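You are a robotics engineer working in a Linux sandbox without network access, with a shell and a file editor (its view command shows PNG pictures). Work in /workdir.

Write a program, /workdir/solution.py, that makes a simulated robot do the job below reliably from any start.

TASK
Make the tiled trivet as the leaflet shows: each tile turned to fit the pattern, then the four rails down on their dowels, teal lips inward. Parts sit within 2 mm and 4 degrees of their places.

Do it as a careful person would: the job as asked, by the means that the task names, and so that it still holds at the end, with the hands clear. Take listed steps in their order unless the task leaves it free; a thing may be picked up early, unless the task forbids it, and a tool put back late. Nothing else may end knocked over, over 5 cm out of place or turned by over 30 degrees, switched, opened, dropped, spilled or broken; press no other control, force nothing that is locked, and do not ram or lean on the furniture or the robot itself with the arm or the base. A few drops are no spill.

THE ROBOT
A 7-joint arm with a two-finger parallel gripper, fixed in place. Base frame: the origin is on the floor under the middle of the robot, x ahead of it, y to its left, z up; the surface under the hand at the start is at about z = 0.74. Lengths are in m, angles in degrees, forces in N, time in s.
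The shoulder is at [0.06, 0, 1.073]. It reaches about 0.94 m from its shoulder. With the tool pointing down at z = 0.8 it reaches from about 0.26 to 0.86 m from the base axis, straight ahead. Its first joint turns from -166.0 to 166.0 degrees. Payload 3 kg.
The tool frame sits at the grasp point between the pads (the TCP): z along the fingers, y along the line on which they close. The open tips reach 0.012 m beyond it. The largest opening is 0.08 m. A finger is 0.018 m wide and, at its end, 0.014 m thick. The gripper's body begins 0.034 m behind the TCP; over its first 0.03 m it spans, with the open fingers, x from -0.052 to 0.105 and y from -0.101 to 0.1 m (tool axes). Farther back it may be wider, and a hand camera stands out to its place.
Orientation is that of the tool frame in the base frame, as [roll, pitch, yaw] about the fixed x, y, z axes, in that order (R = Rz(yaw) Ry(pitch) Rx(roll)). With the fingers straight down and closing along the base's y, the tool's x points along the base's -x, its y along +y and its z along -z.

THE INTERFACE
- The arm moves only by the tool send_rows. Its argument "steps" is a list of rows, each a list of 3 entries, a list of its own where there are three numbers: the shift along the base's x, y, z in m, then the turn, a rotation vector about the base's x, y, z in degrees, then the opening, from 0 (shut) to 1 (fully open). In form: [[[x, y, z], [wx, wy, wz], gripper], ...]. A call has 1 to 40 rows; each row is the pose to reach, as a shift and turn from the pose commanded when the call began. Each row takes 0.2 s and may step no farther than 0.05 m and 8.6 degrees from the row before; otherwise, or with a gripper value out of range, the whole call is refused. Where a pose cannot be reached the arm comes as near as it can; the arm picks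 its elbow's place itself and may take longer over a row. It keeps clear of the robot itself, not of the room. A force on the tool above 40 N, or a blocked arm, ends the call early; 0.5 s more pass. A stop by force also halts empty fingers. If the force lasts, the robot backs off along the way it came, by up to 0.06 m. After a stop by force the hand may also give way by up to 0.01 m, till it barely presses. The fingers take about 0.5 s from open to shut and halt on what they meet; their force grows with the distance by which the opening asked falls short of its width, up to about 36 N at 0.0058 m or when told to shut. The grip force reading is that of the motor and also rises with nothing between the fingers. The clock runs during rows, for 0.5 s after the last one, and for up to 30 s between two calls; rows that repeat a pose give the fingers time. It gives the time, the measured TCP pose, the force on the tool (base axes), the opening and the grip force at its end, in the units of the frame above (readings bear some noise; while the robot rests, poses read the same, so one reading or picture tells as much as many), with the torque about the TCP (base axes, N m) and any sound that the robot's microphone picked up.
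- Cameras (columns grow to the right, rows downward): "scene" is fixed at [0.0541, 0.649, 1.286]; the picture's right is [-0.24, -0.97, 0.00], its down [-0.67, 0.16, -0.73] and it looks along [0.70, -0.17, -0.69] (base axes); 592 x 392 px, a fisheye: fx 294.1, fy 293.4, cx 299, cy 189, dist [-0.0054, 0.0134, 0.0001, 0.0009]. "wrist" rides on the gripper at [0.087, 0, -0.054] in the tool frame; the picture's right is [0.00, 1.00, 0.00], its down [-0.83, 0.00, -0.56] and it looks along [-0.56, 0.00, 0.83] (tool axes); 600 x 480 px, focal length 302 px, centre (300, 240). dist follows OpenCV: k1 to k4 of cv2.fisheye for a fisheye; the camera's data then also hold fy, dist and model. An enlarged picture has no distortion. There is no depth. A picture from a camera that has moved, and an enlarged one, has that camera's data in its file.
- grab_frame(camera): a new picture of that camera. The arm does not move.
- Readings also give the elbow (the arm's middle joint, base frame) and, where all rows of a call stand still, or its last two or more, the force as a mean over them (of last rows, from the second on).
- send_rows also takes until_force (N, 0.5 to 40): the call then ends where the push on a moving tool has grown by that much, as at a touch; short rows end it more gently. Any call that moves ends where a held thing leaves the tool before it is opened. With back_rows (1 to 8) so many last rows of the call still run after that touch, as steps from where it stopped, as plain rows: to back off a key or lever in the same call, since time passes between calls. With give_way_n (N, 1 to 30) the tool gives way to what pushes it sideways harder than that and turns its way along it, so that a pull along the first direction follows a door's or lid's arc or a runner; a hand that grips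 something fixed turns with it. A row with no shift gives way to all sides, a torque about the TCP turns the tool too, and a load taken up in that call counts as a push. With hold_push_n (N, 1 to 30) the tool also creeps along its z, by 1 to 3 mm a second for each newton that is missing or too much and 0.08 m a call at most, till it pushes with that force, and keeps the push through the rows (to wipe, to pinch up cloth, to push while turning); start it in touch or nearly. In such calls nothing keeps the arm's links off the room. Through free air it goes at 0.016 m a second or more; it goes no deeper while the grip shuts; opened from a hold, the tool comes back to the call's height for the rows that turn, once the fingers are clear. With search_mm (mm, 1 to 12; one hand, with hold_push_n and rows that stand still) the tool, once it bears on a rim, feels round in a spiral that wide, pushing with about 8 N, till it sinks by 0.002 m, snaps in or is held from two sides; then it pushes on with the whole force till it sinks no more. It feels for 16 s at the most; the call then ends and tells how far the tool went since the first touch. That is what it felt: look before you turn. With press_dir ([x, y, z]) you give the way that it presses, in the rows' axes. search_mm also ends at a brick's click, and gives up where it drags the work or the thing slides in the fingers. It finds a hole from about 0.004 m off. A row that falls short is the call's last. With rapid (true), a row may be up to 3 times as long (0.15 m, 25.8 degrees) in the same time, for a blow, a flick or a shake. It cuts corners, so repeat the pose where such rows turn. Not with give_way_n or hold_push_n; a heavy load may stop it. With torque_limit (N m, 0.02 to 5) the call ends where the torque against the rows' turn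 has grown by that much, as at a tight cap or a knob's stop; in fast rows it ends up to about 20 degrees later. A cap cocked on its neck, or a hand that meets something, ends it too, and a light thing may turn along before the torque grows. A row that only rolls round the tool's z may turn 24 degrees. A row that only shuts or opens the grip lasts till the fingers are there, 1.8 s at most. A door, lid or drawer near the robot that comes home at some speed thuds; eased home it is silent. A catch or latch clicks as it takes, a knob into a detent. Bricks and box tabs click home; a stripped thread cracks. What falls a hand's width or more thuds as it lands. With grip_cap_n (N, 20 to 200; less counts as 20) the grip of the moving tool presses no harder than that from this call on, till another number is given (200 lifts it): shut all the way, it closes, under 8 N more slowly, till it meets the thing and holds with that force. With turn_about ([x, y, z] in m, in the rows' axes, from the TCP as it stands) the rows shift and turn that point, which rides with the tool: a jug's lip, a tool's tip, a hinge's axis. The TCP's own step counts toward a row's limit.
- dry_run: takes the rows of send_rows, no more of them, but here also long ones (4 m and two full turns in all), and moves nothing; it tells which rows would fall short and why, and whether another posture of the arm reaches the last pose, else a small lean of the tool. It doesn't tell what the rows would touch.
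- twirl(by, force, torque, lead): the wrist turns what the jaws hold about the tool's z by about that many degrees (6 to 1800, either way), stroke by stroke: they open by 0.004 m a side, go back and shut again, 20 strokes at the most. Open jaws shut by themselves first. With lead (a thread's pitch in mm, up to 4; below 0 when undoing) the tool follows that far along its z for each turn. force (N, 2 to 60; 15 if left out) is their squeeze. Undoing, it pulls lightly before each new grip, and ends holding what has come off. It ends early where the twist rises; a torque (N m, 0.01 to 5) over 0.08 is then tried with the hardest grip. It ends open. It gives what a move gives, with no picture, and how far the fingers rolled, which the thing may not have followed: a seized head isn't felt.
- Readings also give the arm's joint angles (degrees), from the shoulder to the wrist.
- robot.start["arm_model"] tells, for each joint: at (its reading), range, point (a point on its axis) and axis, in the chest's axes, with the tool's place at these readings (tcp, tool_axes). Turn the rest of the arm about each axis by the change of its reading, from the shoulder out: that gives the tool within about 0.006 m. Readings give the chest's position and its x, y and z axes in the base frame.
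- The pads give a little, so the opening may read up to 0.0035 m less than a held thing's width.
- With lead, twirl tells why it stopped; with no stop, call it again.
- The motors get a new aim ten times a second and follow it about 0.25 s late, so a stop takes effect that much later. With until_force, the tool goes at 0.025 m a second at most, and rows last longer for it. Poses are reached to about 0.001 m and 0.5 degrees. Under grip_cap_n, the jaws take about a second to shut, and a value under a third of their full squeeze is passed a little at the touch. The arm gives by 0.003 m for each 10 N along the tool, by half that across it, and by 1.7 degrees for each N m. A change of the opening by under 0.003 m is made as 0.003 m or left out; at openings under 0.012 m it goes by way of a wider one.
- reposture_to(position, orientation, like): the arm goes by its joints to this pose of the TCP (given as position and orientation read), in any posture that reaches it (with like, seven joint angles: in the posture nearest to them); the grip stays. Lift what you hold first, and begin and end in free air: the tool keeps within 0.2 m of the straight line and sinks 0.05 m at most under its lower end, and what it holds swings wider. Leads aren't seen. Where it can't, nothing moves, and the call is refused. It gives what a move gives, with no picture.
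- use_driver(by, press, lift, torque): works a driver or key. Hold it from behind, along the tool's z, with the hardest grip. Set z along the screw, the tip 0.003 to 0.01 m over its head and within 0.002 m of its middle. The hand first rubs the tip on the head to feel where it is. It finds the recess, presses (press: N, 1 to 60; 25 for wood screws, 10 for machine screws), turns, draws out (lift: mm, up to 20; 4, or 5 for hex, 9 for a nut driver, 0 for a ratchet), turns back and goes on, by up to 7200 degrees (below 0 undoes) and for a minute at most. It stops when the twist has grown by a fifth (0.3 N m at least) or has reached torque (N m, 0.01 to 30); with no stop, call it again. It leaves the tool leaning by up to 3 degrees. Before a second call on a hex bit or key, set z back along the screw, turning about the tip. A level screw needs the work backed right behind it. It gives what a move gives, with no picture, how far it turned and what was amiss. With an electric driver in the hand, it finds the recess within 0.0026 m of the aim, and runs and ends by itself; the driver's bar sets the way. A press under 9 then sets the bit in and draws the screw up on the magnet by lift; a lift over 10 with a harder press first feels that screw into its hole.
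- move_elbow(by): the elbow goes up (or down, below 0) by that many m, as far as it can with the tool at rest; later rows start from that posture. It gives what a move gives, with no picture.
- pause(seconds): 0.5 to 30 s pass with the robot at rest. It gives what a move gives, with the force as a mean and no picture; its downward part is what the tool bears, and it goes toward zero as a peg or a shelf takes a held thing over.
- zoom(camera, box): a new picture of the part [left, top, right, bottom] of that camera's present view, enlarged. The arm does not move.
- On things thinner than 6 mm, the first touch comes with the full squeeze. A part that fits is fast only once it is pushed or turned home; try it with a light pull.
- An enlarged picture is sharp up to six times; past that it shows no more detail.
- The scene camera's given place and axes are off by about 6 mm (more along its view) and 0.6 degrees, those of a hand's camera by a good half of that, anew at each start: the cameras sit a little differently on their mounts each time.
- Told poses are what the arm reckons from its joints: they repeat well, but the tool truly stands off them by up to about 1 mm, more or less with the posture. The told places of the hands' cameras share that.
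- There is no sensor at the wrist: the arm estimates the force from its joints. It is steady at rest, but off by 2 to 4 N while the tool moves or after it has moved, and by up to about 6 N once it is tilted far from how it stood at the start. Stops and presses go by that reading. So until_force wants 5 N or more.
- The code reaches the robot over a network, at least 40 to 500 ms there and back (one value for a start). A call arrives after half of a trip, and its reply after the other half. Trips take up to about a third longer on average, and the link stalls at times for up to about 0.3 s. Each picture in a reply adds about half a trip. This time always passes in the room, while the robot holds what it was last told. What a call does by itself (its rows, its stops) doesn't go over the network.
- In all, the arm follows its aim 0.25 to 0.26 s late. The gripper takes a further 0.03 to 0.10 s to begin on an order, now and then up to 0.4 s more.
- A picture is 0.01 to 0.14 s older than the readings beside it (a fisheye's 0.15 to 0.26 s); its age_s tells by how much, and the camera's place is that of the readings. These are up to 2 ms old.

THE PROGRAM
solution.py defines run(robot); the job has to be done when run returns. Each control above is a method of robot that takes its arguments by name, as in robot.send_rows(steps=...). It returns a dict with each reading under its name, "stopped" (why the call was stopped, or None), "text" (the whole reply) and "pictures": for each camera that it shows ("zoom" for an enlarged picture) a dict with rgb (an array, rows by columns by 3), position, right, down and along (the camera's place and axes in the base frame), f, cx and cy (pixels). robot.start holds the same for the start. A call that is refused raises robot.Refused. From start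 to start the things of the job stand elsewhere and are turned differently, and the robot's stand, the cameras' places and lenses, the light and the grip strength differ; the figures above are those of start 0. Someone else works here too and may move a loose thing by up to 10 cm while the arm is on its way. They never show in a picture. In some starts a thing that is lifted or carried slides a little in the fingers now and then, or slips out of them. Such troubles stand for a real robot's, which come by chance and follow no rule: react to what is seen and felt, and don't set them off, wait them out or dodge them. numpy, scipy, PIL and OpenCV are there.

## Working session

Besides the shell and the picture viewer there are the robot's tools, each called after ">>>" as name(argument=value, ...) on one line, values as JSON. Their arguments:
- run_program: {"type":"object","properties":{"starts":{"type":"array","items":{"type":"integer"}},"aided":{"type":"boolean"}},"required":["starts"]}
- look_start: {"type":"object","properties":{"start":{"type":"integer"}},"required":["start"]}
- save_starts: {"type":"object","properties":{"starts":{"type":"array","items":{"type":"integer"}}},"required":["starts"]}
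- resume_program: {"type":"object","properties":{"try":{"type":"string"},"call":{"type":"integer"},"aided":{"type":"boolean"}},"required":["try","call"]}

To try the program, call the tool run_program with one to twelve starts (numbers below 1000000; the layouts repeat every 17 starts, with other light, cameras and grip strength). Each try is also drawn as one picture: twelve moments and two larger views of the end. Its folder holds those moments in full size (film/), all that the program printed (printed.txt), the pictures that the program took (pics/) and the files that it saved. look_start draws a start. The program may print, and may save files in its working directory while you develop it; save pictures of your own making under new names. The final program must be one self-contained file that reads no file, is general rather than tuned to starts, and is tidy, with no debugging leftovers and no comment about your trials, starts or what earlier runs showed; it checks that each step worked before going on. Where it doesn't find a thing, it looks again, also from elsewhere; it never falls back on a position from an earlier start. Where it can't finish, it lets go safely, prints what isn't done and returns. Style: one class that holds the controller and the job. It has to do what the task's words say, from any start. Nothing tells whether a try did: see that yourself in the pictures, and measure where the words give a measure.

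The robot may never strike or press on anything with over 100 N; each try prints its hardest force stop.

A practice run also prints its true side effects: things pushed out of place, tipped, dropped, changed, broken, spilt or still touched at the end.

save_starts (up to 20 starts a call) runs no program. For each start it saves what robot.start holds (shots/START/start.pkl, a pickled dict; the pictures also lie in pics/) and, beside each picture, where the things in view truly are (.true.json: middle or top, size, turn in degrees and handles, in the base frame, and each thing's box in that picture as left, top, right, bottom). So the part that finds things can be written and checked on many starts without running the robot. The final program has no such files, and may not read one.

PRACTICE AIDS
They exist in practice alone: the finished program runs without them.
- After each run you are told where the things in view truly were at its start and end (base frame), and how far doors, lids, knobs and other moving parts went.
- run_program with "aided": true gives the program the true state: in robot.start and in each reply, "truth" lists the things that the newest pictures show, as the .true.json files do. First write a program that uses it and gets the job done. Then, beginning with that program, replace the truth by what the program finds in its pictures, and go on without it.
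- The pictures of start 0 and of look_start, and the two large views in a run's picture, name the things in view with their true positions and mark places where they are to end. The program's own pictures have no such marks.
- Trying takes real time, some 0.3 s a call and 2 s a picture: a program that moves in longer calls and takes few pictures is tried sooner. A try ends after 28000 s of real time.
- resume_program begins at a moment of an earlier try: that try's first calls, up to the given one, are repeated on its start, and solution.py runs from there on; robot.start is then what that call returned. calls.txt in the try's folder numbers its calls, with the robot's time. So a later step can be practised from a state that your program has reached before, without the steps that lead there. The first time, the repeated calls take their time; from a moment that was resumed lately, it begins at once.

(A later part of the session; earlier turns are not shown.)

```bash
cd /workdir && cat dev/01_head.py dev/02_models.py
```

```text
"""Makes the tiled trivet: twelve tiles into their pockets, then four rails onto their dowels.

Everything is found with the hand camera, by fitting drawn models of the things to its pictures.
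Poses are 4x4 matrices in the base frame; a part's frame sits in the middle of its top face.
"""
from functools import lru_cache
from itertools import product
from types import SimpleNamespace

import cv2
import numpy as np
from scipy.ndimage import map_coordinates
from scipy.optimize import least_squares, minimize
from scipy.spatial.transform import Rotation

MM = 0.001
UP = np.array([0.0, 0.0, 1.0])

# The kit.
PITCH = 52 * MM
TILE_HALF, TILE_THICK = 24 * MM, 10 * MM
BOARD_HALF, BOARD_THICK = np.array([130, 104]) * MM, 20 * MM
RIB_HEIGHT, MAT_THICK = 4 * MM, 9 * MM
DOWEL_HEIGHT, DOWEL_RADIUS = 12 * MM, 4 * MM
RAIL_THICK, RAIL_BACK, RAIL_LIP = 14.5 * MM, -12 * MM, 18.8 * MM
RAILS = {  # half lengths of body and lip, place of the holes, place on the board
    "short rail": SimpleNamespace(half=79.2 * MM, lip=72.2 * MM, hole=52 * MM, seat=117.75 * MM),
    "long rail": SimpleNamespace(half=129.6 * MM, lip=105.75 * MM, hole=78 * MM, seat=91.75 * MM),
}
TILES = ("yellow tile", "green tile", "blue tile")
SHEET_WIDTH, SHEET_LENGTH, SHEET_LEAN, STAND_DEPTH = 0.424, 0.302, 30.0, 0.19
WHITE, BLUE, GREEN = (225, 225, 225), (35, 60, 165), (45, 130, 75)
YELLOW, ORANGE, TEAL = (225, 185, 35), (195, 70, 30), (50, 150, 175)
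WALNUT, OAK, BLACK = (105, 65, 60), (160, 125, 90), (25, 15, 12)
TABLE_HEIGHT = 0.74

# The robot.
UPPER_ARM, FOREARM, ELBOW_OFFSET, LINK_RADIUS = 0.316, 0.384, 0.0825, 0.056
WRIST_OFFSET, WRIST_HEIGHT = 0.088, 0.207
SHORTEST_STRETCH, LONGEST_STRETCH = 0.25, 0.715
TIP, FINGER_HALF, FINGER_THICK, FULL_OPENING = 12 * MM, 9 * MM, 14 * MM, 0.08
CAMERA_PLACE, CAMERA_AXIS = np.array([0.087, 0.0, -0.054]), np.array([-0.56, 0.0, 0.83])
BLOOM = 0.4  # pixels

# The handling. Fingers don't fit between seated parts, so parts are held by their upper half.
GRIP_DEPTH, FINGER_ROOM = 4.7 * MM, 4 * MM
HOVER, CARRY_HEIGHT = 38 * MM, 22 * MM
LEAST_DROP, GREATEST_DROP = 2.5 * MM, 8 * MM
TOUCH_FORCE, PRESS_FORCE = 7, 15


# ---------------------------------------------------------------- geometry

def pose(position=(0, 0, 0), yaw=0.0):
    c, s = np.cos(np.radians(yaw)), np.sin(np.radians(yaw))
    T = np.array([[c, -s, 0, 0], [s, c, 0, 0], [0, 0, 1, 0], [0, 0, 0, 1]])
    T[:3, 3] = position
    return T


def twist(step):
    """A pose from a shift and a rotation vector in radians."""
    T = pose(step[:3])
    T[:3, :3] = cv2.Rodrigues(np.array(step[3:6], float))[0]
    return T


def turned(by):
    """A pose from a rotation vector in degrees."""
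    return twist([0, 0, 0, *np.radians(by)])


def hand(position, yaw, tilt=0.0):
    """A tool pose, fingers down and the camera behind as seen along yaw; tilt swings the fingers toward the camera."""
    return pose(position, yaw) @ turned((0, 180 + tilt, 0))


def moved_to(T, position):
    return pose(position - T[:3, 3]) @ T


def raised(T, by):
    return pose(by * UP) @ T


def carry(T, points):
    return np.asarray(points) @ T[:3, :3].T + T[:3, 3]


def unit(vector):
    return np.asarray(vector) / np.linalg.norm(vector)


def wrap(angle):
    return (angle + 180.0) % 360.0 - 180.0


def bearing(vector):
    return np.degrees(np.arctan2(vector[1], vector[0]))


def yaw_of(T):
    """The turn about the vertical, of a part that lies face up or of a tool that points down."""
    return bearing([T[1, 1] + np.sign(T[2, 2]) * T[0, 0], np.sign(T[2, 2]) * T[1, 0] - T[0, 1]])


def slope_of(T):
    return np.degrees(np.arccos(min(1.0, abs(T[2, 2]))))


def turn_between(A, B):
    return Rotation.from_matrix(B[:3, :3] @ A[:3, :3].T).as_rotvec(degrees=True)


def gap(A, B):
    return float(np.linalg.norm(A[:2, 3] - B[:2, 3]))


def near(A, B, distance, angle):
    return np.linalg.norm(A[:3, 3] - B[:3, 3]) < distance and np.linalg.norm(turn_between(A, B)) < angle


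def polar(radius, angle):
    return radius * np.array([np.cos(np.radians(angle)), np.sin(np.radians(angle))])


def lattice(low, high, spacing):
    """Points that fill a box, its corners included."""
    return np.array(list(product(*[np.linspace(a, b, int(np.ceil(abs(b - a) / spacing)) + 1)
                                   for a, b in zip(low, high)])))


def glide(A, B, step=0.04, spin=None):
    """The poses after A on a straight way to B; spin is the turn about the vertical, else the shorter one."""
    spin = wrap(yaw_of(B) - yaw_of(A)) if spin is None else spin
    lean = A[:3, :3].T @ turn_between(A, pose(yaw=-spin) @ B)
    shift = B[:3, 3] - A[:3, 3]
    count = int(np.ceil(max(np.linalg.norm(shift) / step, (abs(spin) + np.linalg.norm(lean)) / 7.5, 1)))
    return [moved_to(pose(yaw=spin * share) @ A @ turned(lean * share), A[:3, 3] + shift * share)
            for share in np.arange(1, count + 1) / count]


# ---------------------------------------------------------------- the kit

def leaflet_steps():
    """Each part's kind and place on the board, in the leaflet's order."""
    def tile(kind, x, y, yaw):
        return kind, pose((x * PITCH, y * PITCH, TILE_THICK), yaw)

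    def rail(kind, side):
        return kind, pose((*polar(RAILS[kind].seat, side), RAIL_THICK), side + 90)

    return ([tile("yellow tile", -0.5, 0, 0), tile("yellow tile", 0.5, 0, 180)]
            + [tile("green tile", 1.5, 0, 0), tile("green tile", -1.5, 0, 180)]
            + [tile("green tile", x, y, 90 * y) for y in (1, -1) for x in (-0.5, 0.5)]
            + [tile("blue tile", 1.5 * x, y, bearing((x, y)) - 45) for y in (1, -1) for x in (-1, 1)]
            + [rail("short rail", 0), rail("short rail", 180), rail("long rail", 90), rail("long rail", 270)])


def part_box(kind):
    """The least and greatest corner of a part in its own frame."""
    if kind in TILES:
        return np.array([-TILE_HALF, -TILE_HALF, -TILE_THICK]), np.array([TILE_HALF, TILE_HALF, 0.0])
    half = RAILS[kind].half
    return np.array([-half, RAIL_BACK, -RAIL_THICK]), np.array([half, RAIL_LIP, 0.0])


@lru_cache(None)
def part_points(kind):
    return lattice(*part_box(kind), 0.015)


def width_of(kind):
    low, high = part_box(kind)
    return high[1] - low[1]


def sheet_of(stand):
    """The frame of the leaflet's sheet, x out of its face and z up along it, from the middle of the stand's front."""
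    return raised(stand, 4 * MM) @ turned((0, -SHEET_LEAN, 0))


# ---------------------------------------------------------------- what the things look like

def disc(centre, radius):
    count = max(12, int(2 * np.pi * radius / 0.5))
    return np.asarray(centre, float) + np.array([polar(radius, a) for a in np.arange(count) * 360.0 / count])


def oblong(x0, x1, y0, y1):
    return np.array([[x0, y0], [x1, y0], [x1, y1], [x0, y1]], float)


@lru_cache(None)
def drawing(kind):
    """The top face as (outline in mm, colour) pairs, back to front. A tile's motif lies at +x."""
    if kind == "yellow tile":
        hub = np.array([24.0, 0.0])
        rays = [(hub + np.array([polar(17.8, a - 14.5), polar(length, a), polar(17.8, a + 14.5)]), ORANGE)
                for a, length in ((108, 24.0), (144, 32.2), (180, 43.2), (216, 32.2), (252, 24.0))]
        rings = [(disc(hub, r), colour) for r, colour in ((17.8, BLUE), (14.9, WHITE), (8.64, ORANGE))]
        return [(oblong(-30, 30, -30, 30), YELLOW)] + rays + rings
    if kind == "green tile":
        hub = np.array([24.0, 0.0])
        return ([(oblong(-30, 30, -30, 30), GREEN), (disc(hub, 23.04), WHITE), (disc(hub, 7.68), ORANGE)]
                + [(disc(hub + polar(14.4, a), 5.04), BLUE) for a in (112.5, 157.5, 202.5, 247.5)]
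                + [(disc(at, 3.0), WHITE) for at in ((-9.6, 0), (-12.5, 15.36), (-12.5, -15.36))])
    if kind == "blue tile":
        hub = np.array([24.0, 24.0])
        rings = [(disc(hub, r), colour) for r, colour in ((38.4, WHITE), (24.0, BLUE), (14.4, YELLOW))]
        return ([(oblong(-30, 30, -30, 30), BLUE), (disc((-15.36, -15.36), 3.84), WHITE)] + rings
                + [(disc(hub + polar(31.7, a), 4.32), ORANGE) for a in (194.0, 214.7, 235.3, 256.0)])
    if kind == "board":
        x, y = BOARD_HALF / MM
        return ([(oblong(-200, 200, -200, 200), OAK), (oblong(-x, x, -y, y), WALNUT)]
                + [(oblong(52 * i - 1.5, 52 * i + 1.5, -78, 78), WHITE) for i in range(-2, 3)]
                + [(oblong(-104, 104, 52 * j - 79.5, 52 * j - 76.5), WHITE) for j in range(4)])
    half, lip, hole = RAILS[kind].half / MM, RAILS[kind].lip / MM, RAILS[kind].hole / MM
    return [(oblong(-200, 200, -200, 200), OAK), (oblong(-half, half, -12, 12), WALNUT),
            (oblong(-lip, lip, 12, 12.6), WALNUT), (oblong(-lip, lip, 12.5, 18.5), TEAL),
            (disc((-hole, 0), 4.35), BLACK), (disc((hole, 0), 4.35), BLACK)]


def round_mask(half):
    return (np.hypot(*np.mgrid[-half:half + 1, -half:half + 1]) <= half + 0.3).astype(np.float32)


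@lru_cache(None)
def template(kind, half, step, yaw):
    """A round patch of the drawing, turned by yaw, with no mean and unit norm; columns run along x, rows along y."""
    fine, size = 5, 2 * half + 1
    picture = np.zeros((size * fine, size * fine, 3), np.uint8)
    turn = pose(yaw=yaw)[:2, :2]
    for outline, colour in drawing(kind):
        pixels = outline @ turn.T * (MM / step * fine) + (size * fine - 1) / 2
        cv2.fillPoly(picture, [np.round(pixels * 16).astype(np.int32)], colour, shift=4)
    patch = cv2.resize(picture, (size, size), interpolation=cv2.INTER_AREA).astype(np.float32)
    patch, mask = cv2.GaussianBlur(patch, (0, 0), 0.8), round_mask(half)
    patch = (patch - patch[mask > 0].mean(0)) * mask[..., None]
    return cv2.split(patch / np.linalg.norm(patch))


def along_outline(outline, spacing):
    """Evenly spread points of a closed outline that runs anticlockwise, with their outward normals."""
    sides = np.roll(outline, -1, axis=0) - outline
    lengths = np.linalg.norm(sides, axis=1)
    ends = np.cumsum(lengths)
    marks = np.arange(spacing / 2, ends[-1], spacing)
    side = np.searchsorted(ends, marks)
    heading = sides[side] / lengths[side, None]
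    points = outline[side] + heading * (marks - ends[side] + lengths[side])[:, None]
    return points, heading[:, ::-1] * [1, -1]


def edge_set(points, normals, step, faces=None, height=0.0):
    """Edge samples from mm. The colour changes by step along the normal; a zero step stands for any change.

    A sample counts only for a camera on the side that its face points to.
    """
    count = len(points)
    step = np.broadcast_to(np.asarray(step, float), (count, 3))
    return np.hstack([points * MM, np.full((count, 1), height), normals, np.zeros((count, 1)),
                      step / np.maximum(np.linalg.norm(step, axis=1, keepdims=True), 1e-9),
                      np.broadcast_to(UP if faces is None else faces, (count, 3))])


def colour_at(kind, points):
    colours = np.zeros((len(points), 3))
    for outline, colour in drawing(kind):
        contour = outline.astype(np.float32)
        colours[[cv2.pointPolygonTest(contour, (float(x), float(y)), False) > 0 for x, y in points]] = colour
    return colours


def printed_edges(kind, shapes, spacing):
    """The edges between flat colours on a part's top face."""
    sets = []
    for outline, _ in shapes:
        points, normals = along_outline(outline, spacing)
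        step = colour_at(kind, points + 0.3 * normals) - colour_at(kind, points - 0.3 * normals)
        keep = np.linalg.norm(step, axis=1) > 1
        if kind in TILES:
            keep &= np.abs(points).max(axis=1) < 22
        sets.append(edge_set(points[keep], normals[keep], step[keep]))
    return np.vstack(sets)


def rim_edges(outline, spacing, step, height=0.0):
    """The top edges of a block, where they stand out against what lies behind."""
    points, normals = along_outline(outline, spacing)
    return edge_set(points, normals, step, np.hstack([-normals, np.zeros((len(points), 1))]), height)


@lru_cache(None)
def edges(kind):
    if kind in TILES:
        return printed_edges(kind, drawing(kind)[1:], 1.2)
    if kind in RAILS:
        half, lip = RAILS[kind].half / MM, RAILS[kind].lip / MM
        points, normals = along_outline(oblong(-lip, lip, 12.5, 18.5), 0.5)
        keep = np.where(np.abs(normals[:, 0]) > 0.5, np.abs(points[:, 1] - 15.5) < 2,
                        (np.arange(len(points)) % 8 == 0) & (np.abs(points[:, 0]) < lip - 2))
        body = rim_edges(oblong(-half, half, -12, 12), 3.0, 0.0)
        return np.vstack([edge_set(points[keep], normals[keep], np.subtract(WALNUT, TEAL)),
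                          printed_edges(kind, drawing(kind)[-2:], 0.8), body[body[:, 4] < 0.5]])
    if kind == "grid":  # from afar a rib is a thin line, and both its sides count
        return np.vstack([edge_set(*along_outline(rib, 6.0), np.subtract(WALNUT, WHITE), height=RIB_HEIGHT * 0.7)
                          for rib, _ in drawing("board")[2:]])
    x, y = BOARD_HALF / MM - 0.3
    sets = [rim_edges(oblong(-x, x, -y, y), 6.0, np.subtract(OAK, WALNUT))]
    for i in np.arange(-2.5, 3):
        for j in np.arange(-2, 3):
            cell = rim_edges(oblong(-25.4, 25.4, -25.4, 25.4) + [52 * i, 52 * j], 6.35,
                             np.subtract(WHITE, WALNUT), RIB_HEIGHT)
            cell[:, 9:12] *= -1
            on_rib = (np.abs(cell[:, :2]) < [2 * PITCH + MM, 1.5 * PITCH + MM]).all(axis=1)
            clear = np.abs(np.abs(cell[:, :2] - [PITCH * i, PITCH * j]).min(axis=1)) < 20 * MM
            sets.append(cell[on_rib & clear])
    return np.vstack(sets)


def moved_edges(model, T):
    turn = T[:3, :3].T
    return np.hstack([carry(T, model[:, 0:3]), model[:, 3:6] @ turn, model[:, 6:9], model[:, 9:12] @ turn])
```

```bash
cd /workdir && cat dev/03_vision.py
```

```text
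# ---------------------------------------------------------------- seeing

def told_camera(picture):
    T = pose(picture["position"])
    T[:3, :3] = Rotation.from_matrix(np.column_stack([picture[k] for k in ("right", "down", "along")])).as_matrix()
    return T


def make_view(picture, mount_error):
    rgb = cv2.GaussianBlur(picture["rgb"].astype(np.float32), (0, 0), 0.7)
    told = told_camera(picture)
    return SimpleNamespace(rgb=rgb, told=told, camera=told @ twist(mount_error), f=picture["f"],
                           centre=np.array([picture["cx"], picture["cy"]]) - 0.5,
                           hidden=np.zeros(rgb.shape[:2], np.uint8))


def project(view, points):
    local = (np.asarray(points) - view.camera[:3, 3]) @ view.camera[:3, :3]
    return local[..., :2] / np.maximum(local[..., 2:], 1e-3) * view.f + view.centre


def onto_level(view, pixels, height):
    """Where the lines of sight through these pixels meet a level plane."""
    pixels = np.atleast_2d(pixels)
    rays = np.column_stack([(pixels - view.centre) / view.f, np.ones(len(pixels))]) @ view.camera[:3, :3].T
    eye = view.camera[:3, 3]
    return eye + rays * ((height - eye[2]) / np.minimum(rays[:, 2:], -1e-3))


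def hide(view, points):
    """Marks the part of the picture that a convex body covers."""
    ahead = points[(points - view.camera[:3, 3]) @ view.camera[:3, 2] > 0.01]
    if len(ahead) > 2:
        cv2.fillConvexPoly(view.hidden, cv2.convexHull(project(view, ahead).astype(np.int32)), 1)


def behind(view, bodies):
    """A copy of the view in which these bodies are hidden too."""
    view = SimpleNamespace(**{**vars(view), "hidden": view.hidden.copy()})
    for points in bodies:
        hide(view, points)
    return view


def in_sight(view, points, border=3):
    pixels = project(view, points)
    rows, columns = view.hidden.shape
    inside = (pixels >= border).all(-1) & (pixels[..., 0] < columns - border) & (pixels[..., 1] < rows - border)
    index = np.where(inside[..., None], pixels, 0).astype(int)
    return inside & (view.hidden[index[..., 1], index[..., 0]] == 0)


def from_above(view, height, step, around=None, reach=0.6):
    """The picture laid out on a level plane; columns run along x and rows along y."""
    middle = onto_level(view, np.array(view.hidden.shape[::-1]) / 2, height)[0] if around is None else around
    marks = np.arange(-reach, reach, step)
    x, y = np.meshgrid(middle[0] + marks, middle[1] + marks)
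    points = np.dstack([x, y, np.full_like(x, height)])
    seen = in_sight(view, points)
    if not seen.any():
        return None
    rows, columns = np.flatnonzero(seen.any(1)), np.flatnonzero(seen.any(0))
    part = np.s_[rows[0]:rows[-1] + 1, columns[0]:columns[-1] + 1]
    pixels = project(view, points[part]).astype(np.float32)
    spread = 0.4 * view.f * step / max(view.camera[2, 3] - height, 0.05)
    rgb = cv2.GaussianBlur(view.rgb, (0, 0), spread) if spread > 0.6 else view.rgb
    rgb = cv2.remap(rgb, pixels[..., 0], pixels[..., 1], cv2.INTER_LINEAR, borderMode=cv2.BORDER_REPLICATE)
    return SimpleNamespace(rgb=rgb, seen=seen[part], points=points[part], step=step)


def best_matches(plan, kinds, radius, yaws, least):
    """The places where one of the drawings correlates with the plan, best first, as lists of (kind, pose)."""
    half = int(radius / plan.step)
    mask = round_mask(half)

    def spread(picture, kernel):
        return cv2.filter2D(picture, -1, kernel, borderType=cv2.BORDER_REPLICATE)

    rgb = plan.rgb - 128
    power = (spread(rgb * rgb, mask) - spread(rgb, mask) ** 2 / mask.sum()).sum(2)
    norm = np.sqrt(np.maximum(power, 0) + 30 * mask.sum())
    channels = cv2.split(rgb)
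    scores = np.array([[sum(map(spread, channels, template(kind, half, plan.step, yaw))) / norm for yaw in yaws]
                       for kind in kinds])
    best = scores.max((0, 1)) * plan.seen
    peaks = np.argwhere((best > least) & (best >= cv2.dilate(best, mask.astype(np.uint8))))
    return [[(kinds[k], pose(plan.points[row, column], yaws[scores[k, :, row, column].argmax()]))
             for k in np.argsort(-scores[:, :, row, column].max(1))]
            for row, column in sorted(peaks, key=lambda peak: -best[tuple(peak)])]


def find_edges(view, model, T, window):
    """Looks for each edge sample within window (m) of where the pose puts it."""
    points = carry(T, model[:, 0:3])
    eye = view.camera[:3, 3] - points
    usable = in_sight(view, points) & ((model[:, 9:12] @ T[:3, :3].T * eye).sum(1) > 0)
    model, points, eye = model[usable], points[usable], eye[usable]
    normals = model[:, 3:6] @ T[:3, :3].T
    pixels = project(view, points)
    heading = project(view, points + np.cross(T[:3, 2], normals) * 1e-4) - pixels
    across = heading[:, ::-1] * [1, -1] / np.maximum(np.linalg.norm(heading, axis=1, keepdims=True), 1e-12)
    across *= np.sign(((project(view, points + normals * 1e-4) - pixels) * across).sum(1))[:, None]
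    found = SimpleNamespace(model=model, across=across, pixels=pixels, good=np.zeros(len(model), bool),
                            scale=np.linalg.norm(eye, axis=1) / view.f)
    if not len(model):
        return found
    width = max(window / np.median(found.scale), 1.5)
    offsets = np.arange(-np.ceil(width) - 1, np.ceil(width) + 1.25, 0.5)
    spots = pixels[:, None] + across[:, None] * offsets[:, None]
    profile = np.dstack([map_coordinates(view.rgb[..., c], [spots[..., 1], spots[..., 0]], order=1, mode="nearest")
                         for c in range(3)])
    change = profile[:, 2:] - profile[:, :-2]
    step = model[:, None, 6:9]
    size = np.linalg.norm(change, axis=2)
    strength = np.where(step.any(2), (change * step).sum(2), size)
    left, mid, right = strength[:, :-2], strength[:, 1:-1], strength[:, 2:]
    peak = (mid >= left) & (mid > right) & (mid > 2.5) & (mid > 0.6 * size[:, 1:-1])
    best = (peak * mid * np.exp(-(offsets[2:-2] / width) ** 2)).argmax(1)
    pick = np.arange(len(model)), best
    fine = 0.25 * (right[pick] - left[pick]) / np.maximum(2 * mid[pick] - left[pick] - right[pick], 1e-6)
    found.good, found.strength = peak[pick], mid[pick]
    found.pixels = pixels + across * np.where(found.good, offsets[2:-2][best] + fine, 0)[:, None]
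    return found


def misses(view, found, T, bloom):
    """How many pixels the found edges lie off the model, where bright areas spill over by BLOOM + bloom."""
    off = ((project(view, carry(T, found.model[:, :3])) - found.pixels) * found.across).sum(1)
    return off - (BLOOM + bloom) * np.sign(found.model[:, 6:9].sum(1))


def fit(view, model, start, shift=(0.02, 0.02, 0.02), turn=(20, 20, 20), windows=(4, 2.5, 1.5, 1, 0.7)):
    """Fits an edge model to a picture; shift and turn tell how far it may be off along its own axes.

    Of the model's edges, share is in sight; of those, score was found in place, and support with good contrast.
    """
    leeway = np.concatenate([shift, np.radians(turn), [0.3]])
    x = np.zeros(7)
    for window in windows:
        found = find_edges(view, model, start @ twist(x), window * MM)
        if found.good.sum() < 15:
            return SimpleNamespace(T=start, score=0.0, support=0.0, share=0.0, doubt=np.inf)
        tolerance = max(0.3 * window * MM / np.median(found.scale), 0.5)
        for _ in range(3):
            off = misses(view, found, start @ twist(x), x[6])
            slopes = np.column_stack([(misses(view, found, start @ twist(x + d), x[6] + d[6]) - off) / 1e-6
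                                      for d in np.eye(7) * 1e-6])
            weight = found.good / (1 + (off / tolerance) ** 2) ** 2 / (2 * tolerance) ** 2
            stiffness = slopes.T @ (slopes * weight[:, None]) + np.diag(leeway ** -2)
            x = x - np.linalg.solve(stiffness, slopes.T @ (weight * off) + x / leeway ** 2)
    T = start @ twist(x)
    close = found.good & (np.abs(misses(view, found, T, x[6])) < np.maximum(0.7, 0.3 * MM / found.scale))
    return SimpleNamespace(T=T, score=float(close.mean()), share=len(close) / len(model),
                           support=float((close * np.minimum(found.strength / 15, 1)).mean()),
                           doubt=float(np.sqrt(np.diag(np.linalg.inv(stiffness))[:2].max())))


def fit_part(view, kind, start):
    """The tile or rail that lies about at start, or None."""
    turn = (4, 4, 20) if kind in TILES else (1, 1, 10)
    seen = fit(view, edges(kind), start, (0.02, 0.02, 0.003), turn, (5, 3.5, 2.5))
    seen = fit(view, edges(kind), seen.T, turn=(20, 20, 20) if kind in TILES else (4, 10, 10),
               windows=(3, 2, 1.5, 1, 0.7))
    sure = seen.score > (0.8 if kind in TILES else 0.65) and seen.share > 0.4 and near(start, seen.T, 0.03, 35)
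    return SimpleNamespace(kind=kind, missed=0, **vars(seen)) if sure else None


def find_tiles(view, height, around, reach):
    plan = from_above(view, height, 2.5 * MM, around, reach)
    tiles = []
    for guesses in best_matches(plan, TILES, 22 * MM, range(0, 360, 10), 0.5)[:20] if plan else []:
        tiles.append(next(filter(None, (fit_part(view, *guess) for guess in guesses[:2])), None))
    return list(filter(None, tiles))


def find_rails(view, height, around, reach):
    plan = from_above(view, height, MM, around, reach)
    if plan is None:
        return []
    red, green, blue = cv2.split(plan.rgb)
    teal = ((np.minimum(green, blue) - red) > 0.2 * green + 4) & plan.seen
    count, labels, stats, _ = cv2.connectedComponentsWithStats(teal.astype(np.uint8))
    rails = []
    for label in np.flatnonzero(stats[1:count, cv2.CC_STAT_AREA] > 200) + 1:
        strip = plan.points[labels == label]
        middle = strip.mean(0)
        axes = np.linalg.svd(strip - middle, full_matrices=False)[2]
        length, width = (strip - middle) @ axes[0], (strip - middle) @ axes[1]
        if np.ptp(length) < 0.07 or width.std() > 4 * MM:
            continue
        fits = []
        for kind, rail in RAILS.items():
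            spare = rail.lip - np.ptp(length) / 2
            if spare < -0.012:
                continue
            for slide in (0.0,) if spare < 0.004 else (0.0, -spare, spare):
                centre = middle + axes[0] * ((length.max() + length.min()) / 2 + slide)
                for flip in (0, 180):
                    start = pose(centre, bearing(axes[0]) + flip) @ pose((0, -15.5 * MM, 0))
                    fits.append(fit_part(view, kind, start))
        rails += sorted(filter(None, fits), key=lambda seen: -seen.support)[:1]
    return rails


def same_part(one, other):
    """Whether two sightings lie too close together to be of two parts."""
    level = abs(one.T[2, 3] - other.T[2, 3]) < 6 * MM + 3 * max(one.doubt, other.doubt)
    return (one.kind in TILES) == (other.kind in TILES) and gap(one.T, other.T) < (0.025 if level else 0.012)


def find_bare_board(view, height):
    """The best fit of the board's ribs anywhere in the view, or None."""
    def best(starts, windows):
        fits = [fit(view, edges("grid"), start, (0.02, 0.02, 0.005), (0.01, 0.01, 10), windows) for start in starts]
        return max(fits, key=lambda seen: seen.support * seen.share ** 0.3)

    plan = from_above(view, height, 5 * MM)
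    jogs = [pose(shift) for shift in lattice((-0.012, -0.012, 0), (0.012, 0.012, 0), 0.013)]
    pockets = [pose((i * PITCH, j * PITCH, 0)) for i in (-1, 0, 1) for j in (-1, 0, 1)]
    pockets += [pose((i * PITCH, j * PITCH, 0), 90) for i in (-0.5, 0.5) for j in (-0.5, 0.5)]
    for (_, start), in best_matches(plan, ["board"], 0.14, range(0, 180, 3), 0.3)[:3] if plan else []:
        grid = best([start @ jog for jog in jogs], (8, 5, 3))
        seen = best([grid.T @ pocket for pocket in pockets], (4, 3, 2, 1.5))
        if seen.support > 0.65 and seen.share > 0.6:
            return seen
    return None


def stand_faces():
    half = SHEET_WIDTH / 2
    return [carry(sheet_of(np.eye(4)), lattice((0, -half, 0), (0, half, SHEET_LENGTH), 0.05)),
            lattice((-STAND_DEPTH, -half, 0), (0, half, 0), 0.05)]


def find_stand(views, table):
    """The pose of the leaflet's stand whose outline covers the most paper in the views, or None."""
    faces, papers, seeds = stand_faces(), [], []
    for view in views:
        brightness = np.maximum(view.rgb.max(2), 1)
        paper = np.where(brightness > 70, np.clip((view.rgb.min(2) / brightness - 0.78) / 0.08, -1, 1), -1)
        paper = cv2.morphologyEx(paper, cv2.MORPH_OPEN, np.ones((3, 3)))
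        paper = cv2.morphologyEx(paper, cv2.MORPH_CLOSE, np.ones((15, 15))) * (view.hidden == 0)
        papers.append(paper)
        lump = cv2.blur(paper, (81, 81))
        if lump.max() > 0.3:
            seeds.append(onto_level(view, np.unravel_index(lump.argmax(), lump.shape)[::-1], table + 0.1)[0])

    def stand_at(x):
        return pose((x[0], x[1], table), 200 * x[2])

    def misfit(x):
        return -sum(paper[behind(view, [carry(stand_at(x), face) for face in faces]).hidden > 0].sum()
                    for view, paper in zip(views, papers))

    def improve(x, size):
        simplex = x + size * np.vstack([np.zeros(3), np.eye(3)])
        return minimize(misfit, x, method="Nelder-Mead", options=dict(initial_simplex=simplex, xatol=MM, fatol=20))

    if not seeds:
        return None
    starts = sorted((np.array([*(seed[:2] + polar(0.08, yaw)), yaw / 200])
                     for seed in seeds for yaw in range(0, 360, 20)), key=misfit)
    best = improve(min((improve(x, 0.04) for x in starts[:8]), key=lambda result: result.fun).x, 0.015)
    return stand_at(best.x) if best.fun < -15000 else None


def calibrate(views, board):
    """The camera's error on its mount, the board's pose and the misfit in pixels, from several views of the board."""
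    def board_at(x):
        return pose(board[:3, 3] + x[6:9], yaw_of(board) + np.degrees(x[9]))

    def residuals(x):
        for view in views:
            view.camera = view.told @ twist(x[:6])
        offs = [misses(view, found, board_at(x), x[10])[found.good] for view, found in zip(views, sightings)]
        return np.concatenate(offs + [x[:3] / 0.004, x[3:6] / 0.01])

    sightings = []
    for view in views:
        own = fit(view, edges("grid"), board, (0.02, 0.02, 0.005), (1, 1, 5), (10, 6, 4, 2))
        own = fit(view, edges("board"), own.T, (0.02, 0.02, 0.01), (1, 1, 5), (3, 2, 1.2, 0.8))
        sightings.append(find_edges(view, edges("board"), own.T, 0.8 * MM))
    x = least_squares(residuals, np.zeros(11), x_scale=[1e-3] * 10 + [1], loss="soft_l1", f_scale=0.5).x
    return x[:6], board_at(x), float(np.percentile(np.abs(residuals(x)), 70))
```

```bash
cd /workdir && cat dev/04_plan.py dev/debug.py dev/build.py dev/lib.py
```

```text
# ---------------------------------------------------------------- the robot's own shape

def read_arm(reading):
    model = reading["arm_model"]
    points = np.array(model["point"]) + reading["chest position"]
    return SimpleNamespace(zero=np.array(model["at"]), limits=np.array(model["range"]), points=points,
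                           axes=np.array([unit(axis) for axis in model["axis"]] + [model["tool_axes"][0]]),
                           shoulder=points[0])


def bends(axes):
    """The angle at each joint, between the axes before and after it."""
    chain = np.vstack([[1.0, 0.0, 0.0], axes])
    before, about, after = chain[:-2], chain[1:-1], chain[2:]
    return np.degrees(np.arctan2((np.cross(before, after) * about).sum(1), (before * after).sum(1)))


def posture_at(arm, joints):
    T, axes, points = np.eye(4), [], []
    for axis, point, turn in zip(arm.axes, arm.points, np.radians(np.subtract(joints, arm.zero))):
        axes.append(T[:3, :3] @ axis)
        points.append(carry(T, point))
        T = T @ pose(point) @ twist([0, 0, 0, *axis * turn]) @ pose(-point)
    return SimpleNamespace(axes=np.array(axes), elbow=points[3], wrist=points[5])


def posture_for(arm, T, swing=0.0):
    """The posture that holds the tool at T, the wrist swung by an angle about the tool's axis; None if out of reach."""
    along = T[:3, 2]
    head = T[:3, 3] - WRIST_HEIGHT * along
    side = unit(np.cross(along, head - arm.shoulder))
    out = np.cross(side, along) * np.cos(np.radians(swing)) + side * np.sin(np.radians(swing))
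    wrist = head - WRIST_OFFSET * out
    stretch = np.linalg.norm(wrist - arm.shoulder)
    if not SHORTEST_STRETCH < stretch < LONGEST_STRETCH:
        return None
    line, hinge = (wrist - arm.shoulder) / stretch, np.cross(out, along)
    upper, fore = np.hypot(UPPER_ARM, ELBOW_OFFSET), np.hypot(FOREARM, ELBOW_OFFSET)
    rise = np.arccos((upper ** 2 + stretch ** 2 - fore ** 2) / (2 * upper * stretch))
    fall = np.arcsin(np.sin(rise) * upper / fore) + np.arctan2(ELBOW_OFFSET, FOREARM)
    across = hinge - line * (hinge @ line)
    share = (hinge @ line) / np.tan(fall) / np.linalg.norm(across)
    if abs(share) > 1:
        return None
    lift = share * unit(across) + np.sqrt(1 - share ** 2) * np.cross(line, unit(across))
    elbow = arm.shoulder + upper * (np.cos(rise) * line + np.sin(rise) * lift)
    rise += np.arctan2(ELBOW_OFFSET, UPPER_ARM)
    upper_axis, fore_axis = np.cos(rise) * line + np.sin(rise) * lift, np.cos(fall) * line - np.sin(fall) * lift
    axes = np.array([UP, unit(np.cross(UP, upper_axis)), upper_axis, np.cross(lift, line), fore_axis, hinge, along,
                     T[:3, 0]])
    middle = arm.limits.mean(1)
    joints = middle + wrap(arm.zero + bends(axes) - bends(arm.axes) - middle)
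    return SimpleNamespace(axes=axes, elbow=elbow, wrist=wrist, stretch=stretch, joints=joints,
                           swivel=np.degrees(np.arctan2(lift @ unit(np.cross(UP, line)), lift[2])),
                           spare=(np.ptp(arm.limits, axis=1) / 2 - np.abs(joints - middle))[5:].min())


def link_balls(arm, posture):
    """The middles of balls of LINK_RADIUS that fill the arm's links."""
    upper, hinge, fore, wrist_hinge, along = posture.axes[2:7]
    knuckle = posture.elbow + np.outer([-1, 0, 1], hinge) * LINK_RADIUS
    balls = [knuckle + share * (end - knuckle) for share in np.linspace(0, 1, 4)
             for end in (arm.shoulder + 0.22 * upper, posture.wrist - 0.28 * fore)]
    return np.vstack(balls + [
        posture.wrist - np.outer([0, 0.07, 0.14, 0.21], fore),
        posture.wrist - np.outer([0, 0.05, 0.1, 0.15], fore) + np.outer([0.07, 0.07, 0.06, 0.05], wrist_hinge),
        posture.wrist + WRIST_OFFSET * np.cross(along, wrist_hinge) + np.outer([0, 0.04, 0.08], along)])


def block(T, low, high):
    return SimpleNamespace(T=T, low=np.array(low, float), high=np.array(high, float))


def clearance(points, blocks):
    """The least distance from any of the points to any of the blocks; below zero inside one."""
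    least = np.inf
    for body in blocks:
        local = (points - body.T[:3, 3]) @ body.T[:3, :3]
        beyond = np.maximum(body.low - local, local - body.high)
        least = min(least, (np.linalg.norm(np.maximum(beyond, 0), axis=1) + np.minimum(beyond.max(1), 0)).min())
    return least


@lru_cache(None)
def finger_points(opening):
    inner = opening / 2
    tip = lattice((-FINGER_HALF, inner, 0), (FINGER_HALF, inner + FINGER_THICK, TIP), 6 * MM)
    root = lattice((-0.011, inner, -0.034), (0.011, inner + 0.028, -0.028), 0.012)
    return [np.vstack([tip, root]) * [1, side, 1] for side in (1, -1)]


@lru_cache(None)
def palm_points():
    return lattice((-0.044, -0.101, -0.034), (0.036, 0.101, -0.034), 0.017)


@lru_cache(None)
def body_points():
    """The gripper's body and the camera."""
    return np.vstack([palm_points(), lattice((-0.052, -0.101, -0.1), (0.036, 0.101, -0.045), 0.03),
                      lattice((0.07, -0.022, -0.042), (0.105, 0.022, -0.042), 0.02),
                      lattice((0.05, -0.022, -0.09), (0.118, 0.022, -0.06), 0.025)])


@lru_cache(None)
def grips(kind):
    """The ways to hold a part, as (cost, tool pose in the part's frame), cheapest first."""
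    low, high = part_box(kind)
    sides, offsets, far = (((0, 90, 180, 270), (0, 7, -7, 13, -13, 18), 13) if kind in TILES
                           else ((0, 180), (0, 25, -25, 50, -50), 40))
    ways = []
    for side, offset, tilt in product(sides, offsets, (0, 10, -10, 20, 30, 35, 40, 45)):
        depth = GRIP_DEPTH + 3 * MM * min(abs(tilt) / 30, 1)
        height = np.dot(polar(1, abs(tilt)), (TIP, FINGER_HALF)) - depth
        grip = pose((0, (low[1] + high[1]) / 2, height), side) @ hand((offset * MM, 0, 0), 0, tilt)
        ways.append((abs(tilt) / 8 + (offset / far) ** 2, grip))
    return sorted(ways, key=lambda way: way[0])


def viewpoint(target, distance, yaw, tilt):
    """The tool pose from which the camera looks at the target."""
    T = hand(np.zeros(3), yaw, tilt)
    return moved_to(T, target - carry(T, CAMERA_PLACE + distance * CAMERA_AXIS))


def shortfall(value, wanted):
    """0 where a margin is as wide as wanted, up to 1 where it is gone."""
    return max(0.0, 1 - value / wanted)




# ---- development only
import time, pickle, traceback
np.set_printoptions(suppress=True, linewidth=200)
def desc(T):
    e=Rotation.from_matrix(T[:3,:3]).as_euler('xyz',degrees=True)
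    return '(%.1f %.1f %.1f | %.1f %.1f %.2f)'%(*(T[:3,3]*1e3),*e)
def tdesc(T): return '(%.1f %.1f %.1f | y%.0f s%.0f)'%(*(T[:3,3]*1e3),yaw_of(T),slope_of(T))
LOG=open('log.txt','w');STATES=[]
def log(*a): print(*a,file=LOG,flush=True)
_print=print
def print(*a,**k):
    _print(*a,**k)
    if 'file' not in k: log('>>>',*a)
class Spy:
    def __init__(s,r): s.r=r;s.start=r.start;s.Refused=r.Refused;s.n=0
    def __getattr__(s,name):
        def call(**k):
            s.n+=1
            try: rep=getattr(s.r,name)(**k)
            except s.r.Refused as e: log('   #%d REFUSED'%s.n,name,e);raise
            extra=''
            if name=='send_rows': extra='n%d d%s w%s g%.2f %s'%(len(k['steps']),np.round(np.array(k['steps'][-1][0])*1e3,1),np.round(k['steps'][-1][1],1),k['steps'][-1][2],{a:b for a,b in k.items() if a!='steps'} or '')
            snd=[l for l in rep['text'].split('\n') if 'sound' in l or 'hear' in l or 'click' in l or 'thud' in l]
            log('   #%d t%.0f %s %s -> %s q%s F%s w%.4f %s %s'%(s.n,rep['time'],name,extra,np.round(np.array(rep['position'])*1e3,1),np.round(rep['joint angles']).astype(int),rep['ft_force'],rep['grip_width'],(rep['stopped'] or '')[:110],snd or ''))
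            return rep
        return call
def wrapm(name,after):
    f=getattr(TrivetMaker,name)
    def g(self,*a,**k):
        t=time.process_time();r=f(self,*a,**k);log(name,after(self,r,*a,**k),'cpu %.1f'%(time.process_time()-t));return r
    setattr(TrivetMaker,name,g)
def parts(s): return '; '.join('%s%s d%.2f m%d'%(p.kind[:2],desc(p.T),p.doubt*1e3,p.missed) for p in s.loose)
wrapm('survey',lambda s,r:(desc(s.board),s.stand is not None and desc(s.stand)))
wrapm('calibrate_camera',lambda s,r:(np.round(s.mount[:3]*1e3,2),np.round(np.degrees(s.mount[3:]),2),desc(s.board)))
wrapm('find_parts',lambda s,r:(s.stand is not None and desc(s.stand),parts(s),[(desc(m.T),m.high) for m in s.mats]))
wrapm('take_stock',lambda s,r,*a:(len(s.loose),[p.kind[:2]+str(p.missed) for p in s.loose if p.missed]))
wrapm('choose',lambda s,r,seat:(r.part.kind,desc(r.part.T),'grip',tdesc(r.grip),'cost %.1f swing %d'%(r.cost,r.swing)))
wrapm('take',lambda s,r,plan,seat:(desc(plan.part.T),'grip',desc(s.held.grip)))
wrapm('measure_grip',lambda s,r,v:(r,desc(s.held.grip)))
wrapm('measure_board',lambda s,r,v:(r,desc(s.board)))
wrapm('sits_well',lambda s,r,seat,T:(r,desc(np.linalg.inv(s.board@seat.place)@T)))
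wrapm('press',lambda s,r,*a:r)
wrapm('free_spot',lambda s,r:tdesc(r))
wrapm('review',lambda s,r:r)
wrapm('find_board',lambda s,r:(r,desc(s.board)))
_cal=calibrate
def calibrate(v,b):
    r=_cal(v,b);log('calibrate',np.round(r[0][:3]*1e3,2),np.round(np.degrees(r[0][3:]),2),desc(r[1]),r[2]);return r
_fit=fit
def fit(view,model,start,*a,**k):
    r=_fit(view,model,start,*a,**k)
    if len(a)>1 and a[0][2]==MM: log('   boardfit score %.2f support %.2f n %d doubt %.2f'%(r.score,r.support,r.share*len(model),r.doubt*1e3))
    return r
_rel=TrivetMaker.release
def release(s):
    if s.board is not None:
        P=np.linalg.inv(s.board)@s.tool@np.linalg.inv(s.held.grip);seat=min(s.seats,key=lambda q:gap(q.place,P));log('release at',desc(np.linalg.inv(seat.place)@P))
    _rel(s)
TrivetMaker.release=release
_look=TrivetMaker.look
def look(s):
    v=_look(s);STATES.append(dict(n=s.robot.n,state=pickle.dumps({k:x for k,x in vars(s).items() if k not in('robot','wide_views','reading')}),reading={k:x for k,x in s.reading.items() if k!='pictures'}));return v
TrivetMaker.look=look
def run(robot):
    m=TrivetMaker(Spy(robot))
    try: m.make()
    except Exception: log(traceback.format_exc());raise
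    finally: pickle.dump(STATES,open('states.pkl','wb'));log('cpu total',time.process_time())
import glob,sys
s=''.join(open(f).read() for f in sorted(glob.glob('/workdir/dev/0[1-5]_*.py')))
for f in sys.argv[1:]: s+=open(f).read()
open('/workdir/solution.py','w').write(s)
import glob,pickle,json,time,sys
exec(''.join(open(f).read() for f in sorted(glob.glob('/workdir/dev/0[1-5]_*.py'))))
np.set_printoptions(suppress=True,linewidth=200)
def loadpic(f):
    p=json.load(open(f[:-4]+'.json')); p['rgb']=cv2.imread(f)[:,:,::-1].copy(); return p
def desc(T): 
    e=Rotation.from_matrix(T[:3,:3]).as_euler('xyz',degrees=True)
    return '(%.1f %.1f %.1f) rp %.1f %.1f yaw %.2f'%(*(T[:3,3]*1e3),*e)
def draw(view,items,sc=1):
    im=view.rgb[:,:,::-1].clip(0,255).astype(np.uint8).copy();im[view.hidden>0]//=2
    im=cv2.resize(im,None,fx=sc,fy=sc,interpolation=cv2.INTER_CUBIC)
    for k,T in items:
        f=find_edges(view,edges(k) if isinstance(k,str) else k,T,.7*MM)
        for u,g in zip(project(view,carry(T,f.model[:,:3])),f.good): cv2.circle(im,tuple(np.round(((u+.5)*sc-.5)).astype(int)),0 if sc<2 else 1,(0,255,0) if g else (0,0,255),-1)
    return im
def toolof(st):
    T=pose(st['position']);T[:3,:3]=Rotation.from_euler('xyz',st['orientation'],degrees=True).as_matrix();return T
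def fing(v,p):
    st=p['state'];T=toolof(st)
    for f in finger_points(round(st['grip_width'],3)): hide(v,carry(T,f))
    hide(v,carry(T,palm_points()))
    return v
```

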